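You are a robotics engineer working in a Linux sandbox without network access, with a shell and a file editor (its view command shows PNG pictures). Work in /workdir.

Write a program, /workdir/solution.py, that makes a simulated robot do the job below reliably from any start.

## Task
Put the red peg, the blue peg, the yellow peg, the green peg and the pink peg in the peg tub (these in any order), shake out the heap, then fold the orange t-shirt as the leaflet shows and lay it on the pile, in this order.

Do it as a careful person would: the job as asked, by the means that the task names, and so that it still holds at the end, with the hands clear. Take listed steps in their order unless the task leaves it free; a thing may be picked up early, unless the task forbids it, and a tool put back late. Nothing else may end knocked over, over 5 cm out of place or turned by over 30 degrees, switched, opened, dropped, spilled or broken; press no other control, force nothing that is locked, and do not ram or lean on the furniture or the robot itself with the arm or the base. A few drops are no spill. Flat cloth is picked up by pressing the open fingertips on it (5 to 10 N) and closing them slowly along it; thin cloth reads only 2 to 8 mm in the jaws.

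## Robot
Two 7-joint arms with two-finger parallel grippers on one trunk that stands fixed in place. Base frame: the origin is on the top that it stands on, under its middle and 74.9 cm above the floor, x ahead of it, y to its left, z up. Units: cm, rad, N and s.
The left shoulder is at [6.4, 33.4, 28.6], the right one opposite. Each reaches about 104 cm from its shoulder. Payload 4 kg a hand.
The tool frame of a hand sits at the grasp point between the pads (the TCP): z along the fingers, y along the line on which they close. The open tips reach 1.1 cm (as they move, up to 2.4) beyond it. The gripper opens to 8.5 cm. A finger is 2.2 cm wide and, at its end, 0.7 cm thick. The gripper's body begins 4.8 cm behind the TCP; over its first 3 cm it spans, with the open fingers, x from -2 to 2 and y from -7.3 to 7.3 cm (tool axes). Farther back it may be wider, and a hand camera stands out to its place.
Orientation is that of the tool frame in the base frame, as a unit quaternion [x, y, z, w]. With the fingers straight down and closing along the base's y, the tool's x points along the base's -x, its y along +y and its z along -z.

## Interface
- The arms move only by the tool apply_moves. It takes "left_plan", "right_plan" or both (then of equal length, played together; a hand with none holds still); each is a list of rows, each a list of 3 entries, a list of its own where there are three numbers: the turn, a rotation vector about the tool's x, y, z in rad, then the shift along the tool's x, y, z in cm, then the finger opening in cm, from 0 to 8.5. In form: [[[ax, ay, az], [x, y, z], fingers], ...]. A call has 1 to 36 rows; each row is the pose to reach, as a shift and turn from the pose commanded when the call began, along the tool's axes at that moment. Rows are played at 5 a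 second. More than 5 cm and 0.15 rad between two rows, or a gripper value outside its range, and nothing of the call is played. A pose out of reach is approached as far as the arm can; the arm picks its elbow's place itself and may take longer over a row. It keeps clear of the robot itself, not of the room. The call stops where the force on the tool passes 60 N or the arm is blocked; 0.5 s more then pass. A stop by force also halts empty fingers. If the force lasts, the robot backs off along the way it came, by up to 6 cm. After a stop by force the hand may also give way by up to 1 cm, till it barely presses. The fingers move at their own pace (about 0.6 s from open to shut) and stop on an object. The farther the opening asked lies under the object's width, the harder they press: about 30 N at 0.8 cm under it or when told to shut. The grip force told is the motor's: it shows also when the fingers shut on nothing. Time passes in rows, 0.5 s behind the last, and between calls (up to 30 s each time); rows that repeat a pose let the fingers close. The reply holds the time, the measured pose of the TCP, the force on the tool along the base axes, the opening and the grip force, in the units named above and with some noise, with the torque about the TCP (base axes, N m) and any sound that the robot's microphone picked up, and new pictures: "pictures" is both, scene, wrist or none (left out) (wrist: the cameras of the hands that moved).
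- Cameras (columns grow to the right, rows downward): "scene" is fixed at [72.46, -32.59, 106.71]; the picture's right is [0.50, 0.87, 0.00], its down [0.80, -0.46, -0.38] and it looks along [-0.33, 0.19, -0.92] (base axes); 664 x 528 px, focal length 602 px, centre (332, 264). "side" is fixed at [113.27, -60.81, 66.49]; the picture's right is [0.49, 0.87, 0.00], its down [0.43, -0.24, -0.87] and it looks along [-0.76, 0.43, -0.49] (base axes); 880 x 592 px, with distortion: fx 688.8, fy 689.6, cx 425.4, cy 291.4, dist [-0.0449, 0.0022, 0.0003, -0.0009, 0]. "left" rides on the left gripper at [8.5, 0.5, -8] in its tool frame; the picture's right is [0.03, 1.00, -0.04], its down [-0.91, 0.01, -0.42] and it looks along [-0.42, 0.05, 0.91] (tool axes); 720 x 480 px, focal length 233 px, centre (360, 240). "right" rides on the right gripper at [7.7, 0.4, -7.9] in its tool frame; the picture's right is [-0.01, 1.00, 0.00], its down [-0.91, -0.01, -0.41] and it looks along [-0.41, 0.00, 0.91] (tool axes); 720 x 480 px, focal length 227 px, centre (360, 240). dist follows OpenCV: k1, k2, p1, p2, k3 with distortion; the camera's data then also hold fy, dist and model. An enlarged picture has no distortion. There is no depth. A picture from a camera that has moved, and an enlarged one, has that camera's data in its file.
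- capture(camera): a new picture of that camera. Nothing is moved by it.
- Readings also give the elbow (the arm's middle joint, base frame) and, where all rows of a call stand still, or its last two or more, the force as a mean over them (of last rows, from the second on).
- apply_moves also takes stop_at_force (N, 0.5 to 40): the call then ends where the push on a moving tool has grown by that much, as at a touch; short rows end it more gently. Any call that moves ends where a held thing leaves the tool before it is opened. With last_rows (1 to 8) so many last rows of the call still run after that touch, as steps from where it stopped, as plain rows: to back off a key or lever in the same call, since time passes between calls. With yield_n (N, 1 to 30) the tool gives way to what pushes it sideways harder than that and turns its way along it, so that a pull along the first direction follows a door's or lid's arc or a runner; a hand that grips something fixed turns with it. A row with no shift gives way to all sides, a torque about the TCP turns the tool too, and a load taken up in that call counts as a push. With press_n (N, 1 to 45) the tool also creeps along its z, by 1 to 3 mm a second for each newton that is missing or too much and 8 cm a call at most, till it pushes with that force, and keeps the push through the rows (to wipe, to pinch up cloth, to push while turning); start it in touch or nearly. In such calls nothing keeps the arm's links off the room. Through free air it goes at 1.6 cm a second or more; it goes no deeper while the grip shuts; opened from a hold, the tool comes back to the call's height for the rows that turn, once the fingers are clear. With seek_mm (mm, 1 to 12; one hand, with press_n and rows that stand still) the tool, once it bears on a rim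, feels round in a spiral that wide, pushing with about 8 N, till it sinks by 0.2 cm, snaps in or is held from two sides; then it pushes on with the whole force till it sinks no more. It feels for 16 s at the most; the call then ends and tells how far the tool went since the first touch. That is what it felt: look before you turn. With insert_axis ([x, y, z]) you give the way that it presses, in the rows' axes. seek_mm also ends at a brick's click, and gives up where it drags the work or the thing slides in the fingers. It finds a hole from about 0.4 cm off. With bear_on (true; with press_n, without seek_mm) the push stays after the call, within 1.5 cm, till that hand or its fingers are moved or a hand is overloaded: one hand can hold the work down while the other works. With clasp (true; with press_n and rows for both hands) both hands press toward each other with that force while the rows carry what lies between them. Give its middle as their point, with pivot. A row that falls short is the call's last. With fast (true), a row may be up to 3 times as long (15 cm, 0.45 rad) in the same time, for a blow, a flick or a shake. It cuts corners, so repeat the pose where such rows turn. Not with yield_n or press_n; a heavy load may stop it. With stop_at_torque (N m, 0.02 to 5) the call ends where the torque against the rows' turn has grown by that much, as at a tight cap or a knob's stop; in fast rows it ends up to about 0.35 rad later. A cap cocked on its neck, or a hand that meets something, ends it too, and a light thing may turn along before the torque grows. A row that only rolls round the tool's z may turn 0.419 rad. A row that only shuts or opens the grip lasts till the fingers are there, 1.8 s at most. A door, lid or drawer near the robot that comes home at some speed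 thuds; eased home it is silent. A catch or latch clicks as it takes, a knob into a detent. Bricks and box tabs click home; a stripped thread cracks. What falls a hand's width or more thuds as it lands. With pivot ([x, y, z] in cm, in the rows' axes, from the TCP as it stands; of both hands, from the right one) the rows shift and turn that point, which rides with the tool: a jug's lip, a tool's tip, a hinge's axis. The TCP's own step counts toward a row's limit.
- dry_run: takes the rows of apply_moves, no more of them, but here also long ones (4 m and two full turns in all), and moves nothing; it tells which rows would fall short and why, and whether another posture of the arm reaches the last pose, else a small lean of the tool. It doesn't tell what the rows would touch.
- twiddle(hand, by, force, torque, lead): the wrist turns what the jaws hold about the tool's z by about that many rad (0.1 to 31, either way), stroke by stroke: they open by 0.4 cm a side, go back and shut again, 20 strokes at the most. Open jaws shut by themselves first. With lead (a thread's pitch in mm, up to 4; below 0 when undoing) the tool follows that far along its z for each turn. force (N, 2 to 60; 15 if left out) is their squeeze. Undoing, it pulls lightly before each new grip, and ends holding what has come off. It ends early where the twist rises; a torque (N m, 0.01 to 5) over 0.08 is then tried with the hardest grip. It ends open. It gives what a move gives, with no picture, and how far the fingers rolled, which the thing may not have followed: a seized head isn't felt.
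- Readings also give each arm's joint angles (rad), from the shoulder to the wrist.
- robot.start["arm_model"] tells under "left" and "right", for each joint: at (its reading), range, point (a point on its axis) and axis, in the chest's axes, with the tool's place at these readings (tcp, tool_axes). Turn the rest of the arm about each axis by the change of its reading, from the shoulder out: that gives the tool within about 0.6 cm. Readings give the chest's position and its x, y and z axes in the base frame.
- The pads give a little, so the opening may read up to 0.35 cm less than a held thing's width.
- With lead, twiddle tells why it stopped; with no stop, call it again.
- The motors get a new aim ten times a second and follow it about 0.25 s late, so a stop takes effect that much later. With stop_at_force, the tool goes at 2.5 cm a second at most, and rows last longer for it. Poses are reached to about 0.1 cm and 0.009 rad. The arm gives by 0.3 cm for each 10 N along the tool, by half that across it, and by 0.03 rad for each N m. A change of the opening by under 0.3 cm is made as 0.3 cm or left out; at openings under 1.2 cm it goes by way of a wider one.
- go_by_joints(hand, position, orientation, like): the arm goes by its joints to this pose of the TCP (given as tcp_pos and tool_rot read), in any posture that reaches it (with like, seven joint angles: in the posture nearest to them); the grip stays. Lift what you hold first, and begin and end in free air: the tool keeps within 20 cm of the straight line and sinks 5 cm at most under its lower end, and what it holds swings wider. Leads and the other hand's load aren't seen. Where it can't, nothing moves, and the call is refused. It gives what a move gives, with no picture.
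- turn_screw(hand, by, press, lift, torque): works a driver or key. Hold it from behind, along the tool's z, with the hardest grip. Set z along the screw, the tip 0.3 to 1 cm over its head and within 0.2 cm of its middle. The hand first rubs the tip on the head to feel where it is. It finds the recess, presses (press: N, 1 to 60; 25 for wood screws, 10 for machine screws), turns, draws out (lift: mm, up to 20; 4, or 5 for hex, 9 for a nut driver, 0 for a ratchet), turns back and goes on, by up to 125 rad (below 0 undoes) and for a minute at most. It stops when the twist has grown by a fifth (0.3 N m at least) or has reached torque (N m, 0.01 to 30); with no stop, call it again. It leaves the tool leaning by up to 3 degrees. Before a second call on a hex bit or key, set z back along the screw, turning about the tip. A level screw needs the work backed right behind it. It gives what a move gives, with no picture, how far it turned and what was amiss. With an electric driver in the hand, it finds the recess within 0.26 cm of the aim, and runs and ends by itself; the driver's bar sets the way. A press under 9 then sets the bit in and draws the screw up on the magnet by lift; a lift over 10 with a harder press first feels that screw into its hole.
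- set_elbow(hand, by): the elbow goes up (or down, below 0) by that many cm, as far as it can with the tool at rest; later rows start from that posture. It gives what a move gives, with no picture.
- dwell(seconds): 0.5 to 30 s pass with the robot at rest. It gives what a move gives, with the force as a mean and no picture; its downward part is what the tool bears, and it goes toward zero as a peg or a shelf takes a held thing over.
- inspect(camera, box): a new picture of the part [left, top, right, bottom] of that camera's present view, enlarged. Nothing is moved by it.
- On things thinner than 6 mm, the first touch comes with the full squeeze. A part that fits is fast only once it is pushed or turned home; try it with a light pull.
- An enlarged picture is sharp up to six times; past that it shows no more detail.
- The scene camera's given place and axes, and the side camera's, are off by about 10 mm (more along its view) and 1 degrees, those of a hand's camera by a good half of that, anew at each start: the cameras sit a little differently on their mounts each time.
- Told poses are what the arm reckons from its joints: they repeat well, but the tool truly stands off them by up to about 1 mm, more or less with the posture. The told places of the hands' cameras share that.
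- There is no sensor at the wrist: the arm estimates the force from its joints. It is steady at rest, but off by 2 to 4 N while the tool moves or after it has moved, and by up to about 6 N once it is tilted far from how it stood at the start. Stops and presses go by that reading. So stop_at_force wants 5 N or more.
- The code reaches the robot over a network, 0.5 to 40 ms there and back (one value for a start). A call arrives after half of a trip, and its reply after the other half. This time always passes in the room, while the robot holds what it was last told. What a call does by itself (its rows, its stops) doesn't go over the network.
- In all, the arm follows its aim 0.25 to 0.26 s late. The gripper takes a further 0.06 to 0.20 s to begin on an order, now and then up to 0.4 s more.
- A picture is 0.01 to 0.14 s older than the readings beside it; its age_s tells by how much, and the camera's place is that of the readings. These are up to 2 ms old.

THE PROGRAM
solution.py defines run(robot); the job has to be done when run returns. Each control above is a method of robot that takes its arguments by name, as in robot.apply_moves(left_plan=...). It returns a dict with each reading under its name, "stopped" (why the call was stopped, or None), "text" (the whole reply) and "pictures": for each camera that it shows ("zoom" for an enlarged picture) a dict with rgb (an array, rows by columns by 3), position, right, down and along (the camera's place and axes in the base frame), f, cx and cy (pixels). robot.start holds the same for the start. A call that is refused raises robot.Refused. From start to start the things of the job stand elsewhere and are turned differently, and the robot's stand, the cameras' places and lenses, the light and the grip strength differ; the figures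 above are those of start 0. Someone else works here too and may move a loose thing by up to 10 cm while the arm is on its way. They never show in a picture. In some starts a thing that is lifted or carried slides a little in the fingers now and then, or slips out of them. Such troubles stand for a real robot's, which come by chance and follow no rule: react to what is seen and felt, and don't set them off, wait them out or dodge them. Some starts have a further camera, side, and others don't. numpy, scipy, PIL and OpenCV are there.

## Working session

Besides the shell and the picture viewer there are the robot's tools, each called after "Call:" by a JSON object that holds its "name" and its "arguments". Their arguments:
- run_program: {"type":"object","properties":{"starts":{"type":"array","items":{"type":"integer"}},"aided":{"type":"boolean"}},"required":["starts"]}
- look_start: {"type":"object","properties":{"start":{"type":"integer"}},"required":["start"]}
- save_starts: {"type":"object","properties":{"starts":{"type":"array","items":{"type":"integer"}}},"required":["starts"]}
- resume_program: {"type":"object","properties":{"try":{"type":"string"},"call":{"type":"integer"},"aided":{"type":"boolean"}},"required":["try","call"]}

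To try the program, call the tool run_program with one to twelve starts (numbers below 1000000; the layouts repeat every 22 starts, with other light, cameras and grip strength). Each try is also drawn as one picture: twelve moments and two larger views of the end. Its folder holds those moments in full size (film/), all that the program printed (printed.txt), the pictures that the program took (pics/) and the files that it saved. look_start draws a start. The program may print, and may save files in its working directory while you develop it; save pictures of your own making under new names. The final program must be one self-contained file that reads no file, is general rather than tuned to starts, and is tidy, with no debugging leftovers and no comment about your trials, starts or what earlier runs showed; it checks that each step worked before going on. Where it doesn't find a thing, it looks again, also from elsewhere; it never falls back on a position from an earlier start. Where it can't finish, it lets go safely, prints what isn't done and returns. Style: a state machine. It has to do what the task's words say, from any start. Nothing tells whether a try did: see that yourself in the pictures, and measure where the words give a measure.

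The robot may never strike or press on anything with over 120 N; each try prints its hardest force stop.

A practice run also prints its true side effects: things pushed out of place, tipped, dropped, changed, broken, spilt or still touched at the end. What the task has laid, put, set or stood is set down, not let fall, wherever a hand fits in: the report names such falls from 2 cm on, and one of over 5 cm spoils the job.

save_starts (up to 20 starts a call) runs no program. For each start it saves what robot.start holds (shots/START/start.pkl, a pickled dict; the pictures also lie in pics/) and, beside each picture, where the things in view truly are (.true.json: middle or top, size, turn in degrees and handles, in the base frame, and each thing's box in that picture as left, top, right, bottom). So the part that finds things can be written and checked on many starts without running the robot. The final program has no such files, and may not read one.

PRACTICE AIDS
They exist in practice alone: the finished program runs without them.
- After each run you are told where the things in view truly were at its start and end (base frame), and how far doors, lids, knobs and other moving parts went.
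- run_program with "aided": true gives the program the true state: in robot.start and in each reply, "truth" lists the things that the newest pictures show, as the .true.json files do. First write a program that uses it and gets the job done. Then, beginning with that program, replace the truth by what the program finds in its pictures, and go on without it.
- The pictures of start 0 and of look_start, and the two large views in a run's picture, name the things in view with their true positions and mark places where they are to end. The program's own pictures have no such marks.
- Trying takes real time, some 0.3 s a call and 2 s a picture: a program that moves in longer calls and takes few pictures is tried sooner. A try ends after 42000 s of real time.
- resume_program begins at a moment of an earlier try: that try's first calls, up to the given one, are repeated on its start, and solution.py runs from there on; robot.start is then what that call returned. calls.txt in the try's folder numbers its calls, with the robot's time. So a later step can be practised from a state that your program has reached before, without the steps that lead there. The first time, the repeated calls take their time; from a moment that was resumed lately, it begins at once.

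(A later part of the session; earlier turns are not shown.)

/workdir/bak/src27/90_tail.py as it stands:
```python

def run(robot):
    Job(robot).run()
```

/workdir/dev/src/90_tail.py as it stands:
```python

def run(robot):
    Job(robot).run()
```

```bash
cd /workdir && ls && wc -l dev/src/* dev/hooks.py && cat build.sh && cat dev/hooks.py
```

```text
bak
build.sh
dev
pics
runs
shots
solution.py
start0
tools
view
    93 dev/src/00_head.py
   444 dev/src/10_arms.py
   134 dev/src/20_view.py
    52 dev/src/22_eyes.py
   246 dev/src/25_room.py
   193 dev/src/30_shirt.py
    71 dev/src/35_layout.py
   169 dev/src/40_cloth.py
   236 dev/src/50_job.py
   162 dev/src/60_spread.py
   193 dev/src/70_fold.py
     3 dev/src/90_tail.py
    72 dev/hooks.py
  2068 total
#!/bin/sh
cd /workdir
if [ "$1" = final ]; then cat dev/src/*.py > solution.py; else cat dev/src/[0-8]*.py $EXTRA dev/src/90_tail.py dev/hooks.py $AFTER > solution.py; fi
python3 -c "import ast;ast.parse(open('/workdir/solution.py').read())"; wc -l solution.py


# ======== development hooks
import os, time, pickle, traceback, builtins
_lf = open("log.txt", "a"); _t0 = time.time(); _S = {"n": 0, "truth": {}, "t": 0, "pic": 0, "job": None}
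def print(*a, **k):
    _lf.write(" ".join(str(x) for x in a) + "\n"); _lf.flush()
def _r(v, n=1): return np.round(np.asarray(v, float), n).tolist()
def _short(t):
    for a, b in (("the force on the tool changed by as much as was asked; the commanded pose now lies on the row's line, as far along as the tool got", "TOUCH"), (", approached as far as the arm can", ""), (" (1 is at the shoulder)", ""), ("; the commanded pose is now the measured one", ""), (" (the readings are from after the stop)", "")): t = t.replace(a, b)
    return t
_call = Arms.call
def _logged(self, control, **kw):
    _S["n"] += 1
    try: rep = _call(self, control, **kw)
    except Trouble as e:
        print("   REFUSED", control, e); raise
    _S["t"] = self.now["t"]
    if "truth" in rep:
        tr = rep["truth"]; tr = tr["things"] if isinstance(tr, dict) else tr
        for x in tr: _S["truth"][x["name"]] = dict(x, call=_S["n"])
    rows = len(kw.get("left_plan") or kw.get("right_plan") or [])
    o = f"   c{_S['n']} [{time.time()-_t0:.0f}s] t={self.now['t']} {control[:7]}{rows or ''}"
    for h in HANDS:
        if h + "_plan" in kw or kw.get("hand") == h:
            p = self.pose(h)
            o += f" {h[0].upper()}{_r(p[:3])} h{math.degrees(p[3]):.0f} l{_r(np.degrees(p[4:6]),0)} o{self.opening(h)} F{_r(self.force(h),0)} sw{self.swivel(h):.0f}".replace(", ", ",").replace(".0,", ",").replace(".0]", "]")
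    extra = [l for l in rep["text"].split("\n") if not l.startswith(("t:", "left_", "right_", "chest", "left joints", "right joints", "taken", "truth", "stops so far")) and "times; it has" not in l]
    if extra and control == "apply_moves": o += " !! " + _short(" / ".join(extra))[:200] + f" qL{self.now['left_joint angles']} qR{self.now['right_joint angles']}" * ("reach" in rep["text"])
    if control in ("capture", "inspect"):
        _S["pic"] += 1; pic = dict(next(iter(rep["pictures"].values())))
        pic["rgb"] = cv2.imencode(".jpg", np.asarray(pic["rgb"], np.uint8)[..., ::-1], [cv2.IMWRITE_JPEG_QUALITY, 97, cv2.IMWRITE_JPEG_SAMPLING_FACTOR, cv2.IMWRITE_JPEG_SAMPLING_FACTOR_444])[1]
        pickle.dump(dict(pic=pic, hand=kw["camera"], truth=_S["truth"], state=_S.get("state"), zoom=control == "inspect", mem=_memory()), open(f"p{_S['n']:03d}.pkl", "wb"))
        sh = _S["truth"].get("orange t-shirt")
        if sh and control == "inspect": o += f" # open {sh['lies_open']} top {sh['top_z']} own {[_r(c[:2],0) for c in sh['own_corners']]} neck {_r(sh['neck'],0)}"
    print(o)
    return rep
Arms.call = _logged
def _plain(v): return ("F", v.origin, v.angle) if isinstance(v, Frame) else v
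def _memory():
    j = _S["job"]
    if j is None: return None
    r = j.room
    return dict(room={k: _plain(getattr(r, k)) for k in ("table", "leaflet", "pile", "board", "tub", "heap")}, top=np.packbits(r.top), bare=np.packbits(r.bare),
                error=j.eyes.error, tint=j.eyes.tint, grip=dict(j.arms.grip),
                job={k: _plain(v) for k, v in vars(j).items() if k not in ("room", "arms", "eyes", "cloth", "views", "shirt", "peg", "pegs", "fallback", "layout") and not callable(v)})
def _wrap_state(name):
    f = getattr(Job, name)
    def g(self, *a, **k):
        _S["state"] = name; print(f"== {name} t={_S['t']} c{_S['n']}")
        out = f(self, *a, **k)
        if name in ("survey", "touch_table", "study_pile"): print("   room", {k: (_r(v.origin), round(math.degrees(v.angle))) if isinstance(v, Frame) else v for k, v in vars(self.room).items() if k in ("table", "leaflet", "pile", "board", "tub", "heap")})
        if name == "plan_layout": print("   bench", {s: (round(c, 1), _r(f.origin), round(math.degrees(f.angle))) for s, (c, f) in self.layout.benches.items()})
        if name in ("see_pile", "slide_pile"): t = _S["truth"].get("folded cream t-shirt", {}); print("   pile", _r(self.room.pile.origin), round(math.degrees(self.room.pile.angle), 1), "true", t.get("centre"), t.get("yaw"))
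        return out
    g.__name__ = name; setattr(Job, name, g)
for _n, _f in list(vars(Job).items()):
    if callable(_f) and not isinstance(_f, staticmethod) and _n not in ("__init__", "run", "again", "look", "see_shirt", "carry", "closed_end", "carrying_cost") and not _n.startswith("_"): _wrap_state(_n)
Job.measures = property(None, lambda self, m: print(f"   M c{_S['n']}", _S.get("state"), " ".join(f"{k}={float(v):.3g}" if abs(float(v)) < 100 else f"{k}={v:.0f}" for k, v in m.items()), "at", _r(self.frame.origin, 0), round(math.degrees(self.frame.angle)) % 360, "open", _S["truth"].get("orange t-shirt", {}).get("lies_open")))
_plan = Arms.plan
def _lplan(self, ways, from_here=True):
    t = time.process_time(); out = _plan(self, ways, from_here)
    if from_here and out[1] > 5: print(f"   plan worst {out[1]:.1f} {time.process_time()-t:.2f}s", {h: [_r(w.at, 0) for w in ws] for h, ws in ways.items()} if out[1] > 15 else "")
    return out
Arms.plan = _lplan
def run(robot):
    try:
        _S["job"] = job = Job(robot)
        job.run()
    except Exception:
        print(traceback.format_exc())
    print(f"END t={_S['t']} real={time.time()-_t0:.0f} cpu={time.process_time():.0f}")
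```

```bash
cd /workdir && cat dev/src/00_head* dev/src/10_arms*
```

```text
"""Put the pegs in their tub, shake out the orange t-shirt, fold it and lay it on the pile.

Lengths are in cm and angles in rad, in the robot's base frame. Job, at the end of the
file, is the state machine; Arms plans and plays its moves; Room and Shirt hold what the
pictures show.
"""
import itertools
import math
from contextlib import contextmanager
from dataclasses import dataclass, replace

import cv2
import numpy as np
from scipy import ndimage
from scipy.optimize import least_squares
from scipy.spatial import cKDTree
from scipy.spatial.transform import Rotation

HANDS = ("left", "right")
SIDE = {"left": 1, "right": -1}
OTHER = {"left": "right", "right": "left"}
UP = np.array([0.0, 0.0, 1.0])
deg = math.radians


class Trouble(Exception):
    """A step did not go as planned."""


def norm(v):
    return np.linalg.norm(v, axis=-1)


def unit(v):
    v = np.asarray(v, float)
    return v / np.maximum(norm(v), 1e-9)[..., None]


def along(angle):
    return np.stack([np.cos(angle), np.sin(angle)], -1)


def angle_of(v):
    v = np.asarray(v, float)
    return np.arctan2(v[..., 1], v[..., 0])


def across(v):
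    """The level direction a quarter turn to the left of v."""
    v = np.asarray(v, float)
    return np.stack([-v[..., 1], v[..., 0]], -1)


def wrap(angle, period=2 * math.pi):
    return (angle + period / 2) % period - period / 2


def over(value, limit=0.0):
    return np.maximum(value - limit, 0.0)


def xyz(xy, z):
    xy = np.asarray(xy, float)[..., :2]
    return np.concatenate([xy, np.broadcast_to(z, xy.shape[:-1])[..., None]], -1)


@dataclass
class Frame:
    """A place on the table with a direction; local points are (ahead, to the left)."""
    origin: np.ndarray
    angle: float

    @property
    def ahead(self):
        return along(self.angle)

    @property
    def left(self):
        return across(self.ahead)

    def world(self, local):
        return self.origin + np.asarray(local, float) @ np.array([self.ahead, self.left])

    def local(self, world):
        return (np.asarray(world, float) - self.origin) @ np.array([self.ahead, self.left]).T

    def near(self, other, distance=1.5, turn=deg(5)):
        return norm(self.origin - other.origin) < distance and abs(wrap(self.angle - other.angle)) < turn

    def corners(self, size):
        return self.world(np.array([[1, 1], [1, -1], [-1, -1], [-1, 1]]) * np.asarray(size) / 2)


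# ---------------------------------------------------------------- the arms

SHOULDER = {hand: np.array([6.0, 33.0 * SIDE[hand], 28.6]) for hand in HANDS}
REST = {hand: np.array([42.0, 44.0 * SIDE[hand], 36.0]) for hand in HANDS}
UPPER_ARM, FOREARM, WRIST_TO_TCP = 42.1, 31.4, 31.0
UNDOABLE = 30.0

# The longest step and turn of a row; the last of these needs fast rows.
GENTLE, STEADY, BRISK = (2.5, 0.12), (4.2, 0.13), (9.0, 0.3)

# How far each ball of the hand and of the arm may stand off its place, as the arm picks its elbow's place itself.
SWAY = np.array([0, 0, 0, 0.5, 1.0] + [0] * 8 + [1.5, 2.5, 3.2, 3.5, 3.2, 2.5, 1.5])


def hand_balls(grip):
    """Balls (x, y, z, radius) that enclose the hand, in its tool frame; the first five lie on its axis."""
    finger, knuckle = grip / 2 + 0.4, 3.0 + grip / 4
    return np.array([(0, 0, -3, 1.5), (0, 0, -11, 4.5), (0, 0, -17, 4.2), (0, 0, -24, 4.5), (0, 0, -31, 5.2),
                     (0, finger, -1, 1.0), (0, -finger, -1, 1.0), (0, knuckle, -5.5, 2.3), (0, -knuckle, -5.5, 2.3),
                     (8.5, 0, -8.5, 2.6), (-3.9, 0, -11, 2.3), (6, 2.3, -17.5, 3), (6, -2.3, -17.5, 3)], float)


def tip_offset(axes, grip):
    """From the TCP to the point between the fingertips that is level with their lowest edge."""
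    beyond = np.sqrt(5.715 ** 2 - (np.asarray(grip) / 2 - 0.55) ** 2) - 3.27
    lower = np.abs(axes[..., 2, 1]) * (0.6 + np.asarray(grip) / 2)
    return axes[..., 2] * beyond[..., None] - axes[..., 0] * np.clip(5 * axes[..., 2:, 0], -1, 1) - lower[..., None] * UP


def tool_axes(heading, lean):
    """The camera's side faces `heading`; then the fingertips swing out from straight down by `lean`."""
    turn = Rotation.from_rotvec(xyz(-across(lean), 0.0)) * Rotation.from_rotvec(np.asarray(heading)[..., None] * UP)
    return turn.as_matrix() * [1, -1, -1]


def tool_of(poses):
    """The TCP and tool axes of poses, which are (fingertip x, y, z, heading, lean x, lean y, grip)."""
    axes = tool_axes(poses[..., 3], poses[..., 4:6])
    return poses[..., :3] - tip_offset(axes, poses[..., 6]), axes


def azimuth(hand, point):
    return angle_of(np.asarray(point)[..., :2] - SHOULDER[hand][:2])


def raised_elbow(hand, wrist):
    """The centre of the circle that the elbow can swing round, and the elbow at its highest."""
    span = np.clip(norm(wrist - SHOULDER[hand]), 12.0, UPPER_ARM + FOREARM - 0.05)[..., None]
    line = unit(wrist - SHOULDER[hand])
    foot = (UPPER_ARM ** 2 - FOREARM ** 2 + span ** 2) / (2 * span)
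    centre = SHOULDER[hand] + foot * line
    return centre, centre + np.sqrt(UPPER_ARM ** 2 - foot ** 2) * unit(UP - line * line[..., 2:])


def strain(hand, points):
    """A quick measure of how awkward places are for a hand's fingertips."""
    radius = norm(points[..., :2] - SHOULDER[hand][:2])
    upright, leaning = (np.sqrt(over(72.0 ** 2 - (points[..., 2] + 33.4 * math.cos(lean) - 28.6) ** 2))
                        + 33.4 * math.sin(lean) for lean in (deg(10), deg(60)))
    far = 2.0 * (over(radius, upright) / (leaning - upright)) ** 2 + 3.0 * over(radius, leaning - 1)
    return far + (over(28.0, radius) / 8) ** 3 + over(15.0, norm(points[..., :2] - SHOULDER[OTHER[hand]][:2]))


def pair_strain(left, right):
    """The same for both hands, with the cost of arms that come close or cross."""
    gaps = []
    for hand, own, other in (("left", left, right), ("right", right, left)):
        arm, offset = own[..., :2] - SHOULDER[hand][:2], other[..., :2] - SHOULDER[hand][:2]
        beside = -SIDE[hand] * (across(unit(arm)) * offset).sum(-1)
        gaps.append(np.where((unit(arm) * offset).sum(-1) < norm(arm), beside, norm(offset - arm)))
    return strain("left", left) + strain("right", right) + (over(11.0, np.minimum(*gaps)) / 7) ** 2


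@dataclass
class Way:
    """A point of a path for the fingertips; the planner picks how the hand is turned there."""
    at: np.ndarray
    grip: float = 0.0
    jaws: float = None          # if given, the jaws close level, along this direction
    slack: float = 0.0          # or up to this far off it
    tilt: float = deg(50)       # and the hand tilts about that line by no more than this
    cant: float = 0.0           # how far the jaws may be out of level
    pitch: float = 0.0          # the tilt about the jaws' line from which `tilt` counts
    lean: np.ndarray = None     # if given, the lean that would be best
    wall: np.ndarray = None     # if given, the pile stands close by in this direction
    turn: float = 0.0           # how far what is held has turned since the last point
    sees: np.ndarray = None     # if given, `at` is a place for the camera, which has to see these points


def nearness(gap):
    """The cost of a gap between the arms."""
    return 6.0 * over(1.2, gap) + 0.2 * over(4.5, gap)


class Stances:
    """Poses of a hand, with the room they need and their cost; with `most`, only so many of the cheapest."""

    def __init__(self, hand, poses, cost, room, most=None):
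        tcp, axes = tool_of(poses)
        shoulder, wrist = SHOULDER[hand], tcp - WRIST_TO_TCP * axes[..., 2]
        elbow = raised_elbow(hand, wrist)[1]
        on_hand = hand_balls(poses[:, 6].max())
        on_arm = [wrist + f * (elbow - wrist) for f in (0.25, 0.5, 0.75, 1.0)]
        on_arm += [elbow + f * (shoulder - elbow) for f in (0.2, 0.4, 0.6)]
        balls = np.concatenate([tcp[:, None] + on_hand[:, :3] @ axes.transpose(0, 2, 1), np.stack(on_arm, 1)], 1)
        self.radii = np.array([*on_hand[:, 3], 4.6, 4.6, 4.8, 6.0, 5.0, 5.0, 5.0])
        cost = cost + self._joint_cost(shoulder, elbow, wrist, axes) + 0.5 * norm(poses[:, 4:6])
        keep = cost < cost.min() + (25 if most else np.inf)
        cost, poses, balls = cost[keep], poses[keep], balls[keep]
        bulky = self.radii > 2
        columns = np.min([np.hypot(norm(balls[:, :13, :2] - s[:2]), over(balls[:, :13, 2], 33.0)) - 2.5 * (s is not shoulder)
                          for s in SHOULDER.values()], 0) - np.where(balls[:, :13, 2] > 20, 6.0, 4.6)
        spare = room.distance(balls) - self.radii
        cost += 3.0 * over(1.5, spare)[:, bulky].sum(1) + 0.3 * over(4.0, spare[:, bulky].min(1))
        cost += 1.2 * over(5.5, spare[:, 13:].min(1))
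        cost += 6.0 * over(self.radii + 0.5, balls[..., 2] - room.table)[:, bulky].sum(1)
        cost += 3.0 * over(self.radii[:13] + 1.5, columns).sum(1)
        keep = np.argsort(cost)[:most] if most else slice(None)
        self.poses, self.cost, self.balls = poses[keep], cost[keep], balls[keep]

    @staticmethod
    def _joint_cost(shoulder, elbow, wrist, axes):
        span, forearm = norm(wrist - shoulder), unit(wrist - elbow)
        outward = unit(xyz(wrist - shoulder, 0.0))
        pitch = np.arcsin((unit(elbow - shoulder) * outward).sum(-1))
        hinge = np.cross(forearm, axes[..., 2])
        bend = np.arccos(np.clip((forearm * axes[..., 2]).sum(-1), -1, 1))
        droop = np.arcsin(np.clip((hinge * np.cross(UP, outward)).sum(-1), -1, 1))
        roll = np.arccos(np.clip(-(unit(hinge) * axes[..., 1]).sum(-1), -1, 1))
        return (12 * over(span, 72.0) + 0.05 * over(span, 62.0) + 12 * over(26.0, span) + 1.5 * over(deg(10), pitch)
                + 40 * over(bend, deg(110)) + 12 * over(deg(18), droop) + 20 * over(roll, deg(145)) + 0.04 * roll ** 2)

    def crowding(self, other, choice, slim):
        """The cost of coming near the other arm; a slim arm has nothing standing off its axis."""
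        use = np.r_[0:5, 13:20] if slim else np.arange(20)
        balls, radii = other.balls[choice, use], (other.radii + SWAY)[use]
        flat = self.balls.reshape(-1, 3)
        apart = np.sqrt(over((flat ** 2).sum(1)[:, None] + (balls ** 2).sum(1) - 2 * flat @ balls.T))
        return nearness(((apart - radii).min(1).reshape(len(self.poses), -1) - self.radii - SWAY).min(1))

    def gaps(self, other):
        """The gaps to the other arm, pose by pose."""
        apart = norm(self.balls[:, :, None] - other.balls[:, None])
        return (apart - (self.radii + SWAY)[:, None] - other.radii - SWAY).min((1, 2))


class Arms:
    """Plans and plays the moves of both arms."""

    def __init__(self, robot, room):
        self.robot, self.room, self.now = robot, room, robot.start
        self.grip = {hand: min(8.5, self.opening(hand)) for hand in HANDS}
        self.mount = {}
        for hand in HANDS:
            picture = robot.start["pictures"].get(hand) or robot.capture(camera=hand)["pictures"][hand]
            tcp, axes = self.tool(hand)
            self.mount[hand] = ((picture["position"] - tcp) @ axes,
                                np.array([picture["right"], picture["down"], picture["along"]]) @ axes,
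                                np.array([picture["cx"], picture["cy"]]) / picture["f"])

    def tool(self, hand):
        return np.array(self.now[hand + "_tcp_pos"]), Rotation.from_quat(self.now[hand + "_tool_rot"]).as_matrix()

    def pose(self, hand):
        tcp, axes = self.tool(hand)
        tip = tcp + tip_offset(axes, self.grip[hand])
        lean = unit(axes[:2, 2]) * math.acos(min(1.0, -axes[2, 2]))
        upright = Rotation.from_rotvec(xyz(across(lean), 0.0)).apply(axes[:, 0])
        heading = azimuth(hand, tip) + wrap(angle_of(upright) - azimuth(hand, tip))
        return np.array([*tip, heading, *lean, self.grip[hand]])

    def tip(self, hand):
        return self.pose(hand)[:3]

    def opening(self, hand):
        return float(self.now[hand + "_opening"])

    def force(self, hand):
        return np.array(self.now[hand + "_wrist_force"])

    def call(self, control, **arguments):
        try:
            reply = getattr(self.robot, control)(**arguments)
        except self.robot.Refused as refusal:
            raise Trouble(f"{control} was refused: {refusal}") from refusal
        if "left_tcp_pos" in reply:
            self.now = reply
        return reply

    # ---- planning

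    def stances(self, hand, way):
        facing = azimuth(hand, way.at)
        if way.jaws is None:
            turn, out, side = (np.radians(a).ravel() for a in np.meshgrid(
                np.arange(-150, 151, 15), (-45, -30, -15, 0, 12, 24, 36, 48, 60, 70), (-32, -14, 0, 14, 32)))
            heading = round(facing / deg(15)) * deg(15) + turn
            lean, cost = out[:, None] * along(facing) + side[:, None] * across(along(facing)), 0 * turn
        else:
            off, flip, out, side = (a.ravel() for a in np.meshgrid(
                np.linspace(-way.slack, way.slack, 1 + 2 * math.ceil(way.slack / deg(15) - 0.01)), (-1, 0, 1),
                np.linspace(-way.tilt, way.tilt, 1 + 2 * math.ceil(way.tilt / deg(7))),
                np.linspace(-way.cant, way.cant, 1 + 2 * math.ceil(way.cant / deg(8)))))
            heading = facing + wrap(way.jaws + math.pi / 2 + off - facing, math.pi) + flip * math.pi
            lean = (way.pitch + out[:, None]) * along(heading) + side[:, None] * across(along(heading))
            cost = 4 * off ** 2 + 99 * (np.abs(heading - facing) > deg(165))
            cost += out ** 2 + 20 * side ** 2 if way.lean is None else 0
        if way.lean is not None:
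            cost += 2.5 * norm(lean - way.lean) ** 2
        if way.wall is not None:
            axes, balls = tool_axes(heading, lean), hand_balls(way.grip)
            offsets = balls[:, :3] @ axes.transpose(0, 2, 1) - tip_offset(axes, way.grip)[:, None]
            cost += 4 * over(balls[:, 3] + np.minimum(offsets[..., :2] @ way.wall - 1.8, FULL_PILE_TOP - offsets[..., 2])).sum(1)
        tips = np.tile(np.asarray(way.at, float), (len(heading), 1))
        if way.sees is not None:
            shifts = np.repeat([-24.0, -16.0, -8.0, 0.0, 10.0], len(heading))
            heading, lean = np.tile(heading, 5), np.tile(lean, (5, 1))
            tips, cost = self._viewpoints(hand, way, way.at + shifts[:, None] * xyz(along(facing), 0.0), heading, lean)
            cost += 0.1 * np.abs(shifts)
        keep = cost < cost.min() + 12
        poses = np.column_stack([tips, heading, lean, np.full(len(tips), way.grip)])
        return Stances(hand, poses[keep], cost[keep], self.room, 450)

    def _viewpoints(self, hand, way, cameras, heading, lean):
        """The fingertips' places for these places of the camera, and the cost of what it would miss."""
        offset, camera_axes, half_field = self.mount[hand]
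        axes = tool_axes(heading, lean)
        rays = unit(way.sees - cameras[:, None]) @ axes
        seen = rays @ camera_axes.T
        outside = over(np.abs(np.arctan2(seen[..., :2], seen[..., 2:])), np.arctan(half_field) - 0.05).sum(-1)
        covered = over(np.arctan2(-rays[..., 0], rays[..., 2]), math.atan2(offset[0] - 1.8, 2.5 - offset[2]))
        return cameras - axes @ offset + tip_offset(axes, way.grip), 25 * (outside + covered).max(1)

    def plan(self, ways, from_here=True):
        """The cheapest poses through each hand's ways, and the cost of the worst point and of the whole.

        For a way that is None, the hand stays as it stands now.
        """
        count = len(next(iter(ways.values())))
        stances, steps = {}, {}
        for hand in HANDS if from_here else ways:
            path = [None] * from_here + ways.get(hand, [None] * count)
            still = Stances(hand, self.pose(hand)[None], 0.0, self.room)
            still.cost[:] = 0
            known = {key: self.stances(hand, way) if way else still for key, way in {id(way): way for way in path}.items()}
            stances[hand] = [known[id(way)] for way in path]
            steps[hand] = [self._step_cost(a.poses, b.poses, way.turn if a is not b and way else 0.0)
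                           for a, b, way in zip(stances[hand], stances[hand][1:], path[1:])]
        extra = {hand: [0.0] * len(stances[hand]) for hand in stances}
        chosen = {hand: self._cheapest(stances[hand], steps[hand], extra[hand]) for hand in stances}
        for slim, hand in itertools.product((True, False), HANDS) if len(stances) == 2 else ():
            extra[hand] = [own.crowding(other, choice, slim) for own, other, choice
                           in zip(stances[hand], stances[OTHER[hand]], chosen[OTHER[hand]][0])]
            chosen[hand] = self._cheapest(stances[hand], steps[hand], extra[hand])
        worst = max((stance.cost + more)[choice] for hand in stances for stance, more, choice
                    in list(zip(stances[hand], extra[hand], chosen[hand][0]))[-count:])
        poses = {hand: np.array([s.poses[c] for s, c in zip(stances[hand], chosen[hand][0])])[-count:] for hand in ways}
        return poses, worst, sum(total for _, total in chosen.values())

    @staticmethod
    def _step_cost(before, after, turn):
        before, after = before.astype(np.float32), after.astype(np.float32)
        twist = np.abs(after[None, :, 3] - before[:, None, 3] - np.float32(turn))
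        swing = np.hypot(after[None, :, 4] - before[:, None, 4], after[None, :, 5] - before[:, None, 5])
        stiff = 1.5 if max(before[0, 6], after[0, 6]) < 2 else 0.15
        short = 1 + 20 * math.exp(-norm(after[0, :3] - before[0, :3]) / 3)
        return short * (stiff * twist + 0.3 * swing) + 0.2 * twist ** 2 + 0.6 * swing ** 2

    @staticmethod
    def _cheapest(stances, steps, extra):
        total, back = stances[0].cost + extra[0], []
        for stance, step, more in zip(stances[1:], steps, extra[1:]):
            through = total[:, None].astype(np.float32) + step
            back.append(through.argmin(0))
            total = through.min(0) + stance.cost + more
        choices = [int(total.argmin())]
        for pointers in reversed(back):
            choices.insert(0, int(pointers[choices[0]]))
        return choices, float(total.min())

    def cost(self, ways):
        return self.plan(ways, from_here=False)[2]

    def route(self, ways, then):
        """Poses through the ways from which those in `then` can follow, and the cost of the worst point.

        More points are put in where the straight way between two poses is worse than either.
        """
        more = max(map(len, then.values()), default=0)
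        for _ in range(3):
            count = len(next(iter(ways.values())))
            poses, worst, _ = self.plan({hand: path + then.get(hand, path[-1:] * more) for hand, path in ways.items()})
            paths = {hand: np.vstack([self.pose(hand), *poses.get(hand, [self.pose(hand)] * count)[:count]]) for hand in HANDS}
            left, right = (Stances(hand, np.linspace(path[:-1], path[1:], 7).reshape(-1, 7), 0.0, self.room)
                           for hand, path in paths.items())
            cost = (np.maximum(left.cost, right.cost) + nearness(left.gaps(right))).reshape(7, count)
            excess = cost.max(0) - np.maximum(cost[0], cost[-1])
            if excess.max() < 2:
                break
            ways = {hand: list(path) for hand, path in ways.items()}
            for k, (hand, path) in itertools.product(np.flatnonzero(excess >= 2)[::-1], ways.items()):
                way = path[k] and replace(path[k], turn=path[k].turn / 2)
                path[k:k + 1] = [way and Way(paths[hand][k:k + 2, :3].mean(0), way.grip, turn=way.turn), way]
        return {hand: paths[hand][1:] for hand in ways}, max(worst, excess.max())

    # ---- moving

    def play(self, poses, pace=STEADY, hold=0, **options):
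        """Go through the poses; returns whether a touch that was asked for ended the move."""
        paths = {hand: [self.pose(hand)] for hand in poses}
        for goals in zip(*poses.values()):
            stretches = [(path[-1], goal) for path, goal in zip(paths.values(), goals)]
            landing = pace[0] > 5 and any(goal[2] < min(start[2] - 1, self.room.table + 10) for start, goal in stretches)
            rows = next((n for n in range(1, 60) if all(self._within(hand, np.linspace(*stretch, n + 1), STEADY if landing else pace)
                                                        for hand, stretch in zip(paths, stretches))), 60)
            for path, stretch in zip(paths.values(), stretches):
                path.extend(np.linspace(*stretch, rows + 1)[1:])
        paths = {hand: np.array(path[1:] + path[-1:] * hold) for hand, path in paths.items()}
        if pace[0] > 5:
            options["fast"] = True
        done, setbacks = 0, 0
        while done < len(next(iter(paths.values()))):
            part = {hand: path[done:done + 36] for hand, path in paths.items()}
            reply = self.call("apply_moves", pictures="none", **options,
                              **{hand + "_plan": self._rows(hand, path) for hand, path in part.items()})
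            self.grip.update({hand: float(path[-1, 6]) for hand, path in part.items()})
            slipped = "left the tool" in (reply["stopped"] or "")
            if reply["stopped"] and not slipped:
                if "stop_at_force" in options:
                    return True
                raise Trouble(f"a move was stopped: {reply['stopped']}")
            misses = np.max([norm((path - self.pose(hand))[:, :6] * [1, 1, 1, 0, 5, 5]) for hand, path in part.items()], 0)
            if not slipped and (misses[-1] < 1.5 or "press_n" in options):
                done += 36
                continue
            if slipped and any(self.opening(hand) < self.grip[hand] + 0.08 for hand in part if self.grip[hand] < 2):
                raise Trouble("what was held left the fingers")
            if setbacks > 2 or not (slipped or any([self.raise_elbow(hand) for hand in part])):
                raise Trouble("a move fell short")
            done, setbacks = done + int(misses.argmin()), setbacks + 1
        return False

    @staticmethod
    def _within(hand, path, pace):
        """Whether these rows keep to a pace, and ask no more of the shoulder and the elbow than they can follow."""
        tcp, axes = tool_of(path)
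        turns = Rotation.from_matrix(axes[:-1].transpose(0, 2, 1) @ axes[1:]).magnitude()
        wrist = tcp - WRIST_TO_TCP * axes[..., 2]
        forearm = unit(wrist - raised_elbow(hand, wrist)[1])
        return (norm(np.diff(path[:, :3], axis=0)).max() <= pace[0] and norm(np.diff(tcp, axis=0)).max() <= pace[0] + 0.6
                and turns.max() <= pace[1] and norm(np.diff(forearm, axis=0)).max() <= max(0.16, pace[1] - 0.14)
                and np.abs(wrap(np.diff(azimuth(hand, wrist)))).max() <= 0.24)

    def _rows(self, hand, path):
        origin, start = self.tool(hand)
        tcp, axes = tool_of(path)
        turns, shifts = Rotation.from_matrix(start.T @ axes).as_rotvec(), (tcp - origin) @ start
        return [[t.tolist(), s.tolist(), float(g)] for t, s, g in zip(turns, shifts, np.clip(path[:, 6], 0, 8.5))]

    def nudge(self, shifts, grip=None, **options):
        """Shift hands from where they are, through one offset or several, without turning them."""
        poses = {}
        for hand, offsets in shifts.items():
            poses[hand] = self.pose(hand) + np.pad(np.atleast_2d(offsets).astype(float), ((0, 0), (0, 4)))
            poses[hand][:, 6] = self.grip[hand] if grip is None else grip
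        return self.play(poses, **options)

    def go(self, ways, then=None, **options):
        """Go through the ways, in poses from which the ways in `then` can follow."""
        return self.follow(*self.route(ways, then or {}), **options)

    def follow(self, poses, worst, **options):
        if worst > UNDOABLE:
            raise Trouble("the arms can't get there")
        return self.play(poses, **options)

    def travel(self, goals, clearance, then=None):
        """Take the hands over everything to their goals, at once or in turn; a hand without one goes to its rest."""
        goals = dict(goals)
        for hand in HANDS:
            if hand not in goals and norm(self.tip(hand) - REST[hand]) > 2:
                goals[hand] = Way(REST[hand], max(self.grip[hand], 3.0))
        if not goals:
            return
        count = 1 + math.ceil(max(norm((goal.at - self.tip(hand))[:2]) for hand, goal in goals.items()) / 16)
        arcs = {hand: self._arc(hand, goal, clearance, count) for hand, goal in goals.items()}
        poses, worst = self.route(arcs, then or {})
        for first in HANDS if len(goals) == 2 and worst > 3 else ():
            ahead, behind = arcs[first], arcs[OTHER[first]]
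            in_turn = self.route({first: ahead + ahead[-1:] * len(behind), OTHER[first]: [None] * len(ahead) + behind}, then or {})
            if in_turn[1] < worst - 1:
                poses, worst = in_turn
        self.follow(poses, worst, pace=BRISK)
        for hand in goals:
            self.raise_elbow(hand)
            if abs(self.now[hand + "_joint angles"][0] + SIDE[hand] * azimuth(hand, self.tip(hand))) > 1.7:
                self.unwind(hand, self.pose(hand)[:6])

    def _arc(self, hand, goal, clearance, count):
        """Ways round the shoulder to a goal, each high enough for the stretches before and after it."""
        end = goal.at if goal.sees is None else self.stances(hand, goal).poses[0, :3]
        ends = [(azimuth(hand, p), max(20.0, norm(p[:2] - SHOULDER[hand][:2])), p[2]) for p in (self.tip(hand), end)]
        fine = np.linspace(*ends, 8 * count - 7)
        track = SHOULDER[hand][:2] + along(fine[:, 0]) * fine[:, 1:2]
        return [Way(xyz(track[k], max(fine[k, 2], self.room.highest(track[max(k - 8, 0):k + 9], 5.0) + 6.0,
                                      self.room.table + clearance)), goal.grip) for k in range(0, len(fine), 8)] + [goal]

    def rise(self, height):
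        """Open both hands and take them up to at least that height, and toward the middle of their reach."""
        shifts = {}
        for hand in HANDS:
            tip = self.tip(hand)
            climb, radius = over(height, tip[2]), norm(tip[:2] - SHOULDER[hand][:2])
            back = xyz(along(azimuth(hand, tip)), 0.0) * np.clip(48 - radius, -0.8 * climb, 0.4 * climb)
            shifts[hand] = [min(climb, 5.0) * UP + 0.1 * back, climb * UP + back]
        self.nudge(shifts, grip=4.0)

    def part(self):
        """Take each hand a little up and, where there is room, away from the other arm."""
        poses = {}
        for hand in HANDS:
            outward = SIDE[hand] * across(along(azimuth(hand, self.tip(hand))))
            choices = self.pose(hand) + [[*(step * outward), 3, 0, 0, 0, 0] for step in (6, 3, 0)]
            poses[hand] = Stances(hand, choices, np.arange(3.0), self.room, 1).poses
        self.play(poses)

    def swivel(self, hand):
        """How far the elbow has drifted from its highest place."""
        tcp, axes = self.tool(hand)
        return norm(raised_elbow(hand, tcp - WRIST_TO_TCP * axes[:, 2])[1] - self.now[hand + "_elbow"])

    def raise_elbow(self, hand):
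        drifted = self.swivel(hand) > 8.5
        if drifted:
            self.call("set_elbow", hand=hand, by=20)
        return drifted

    def unwind(self, hand, pose):
        """Go by the joints to a pose high over the table, elbow up and wrist unwound."""
        tcp, axes = tool_of(np.array([*pose, self.grip[hand]]))
        self.call("go_by_joints", hand=hand, position=tcp.tolist(), orientation=Rotation.from_matrix(axes).as_quat().tolist(),
                  like=[float(-SIDE[hand] * azimuth(hand, tcp)), 0.4, 0.0, 1.5, 0.0, 1.2, 0.0])
```

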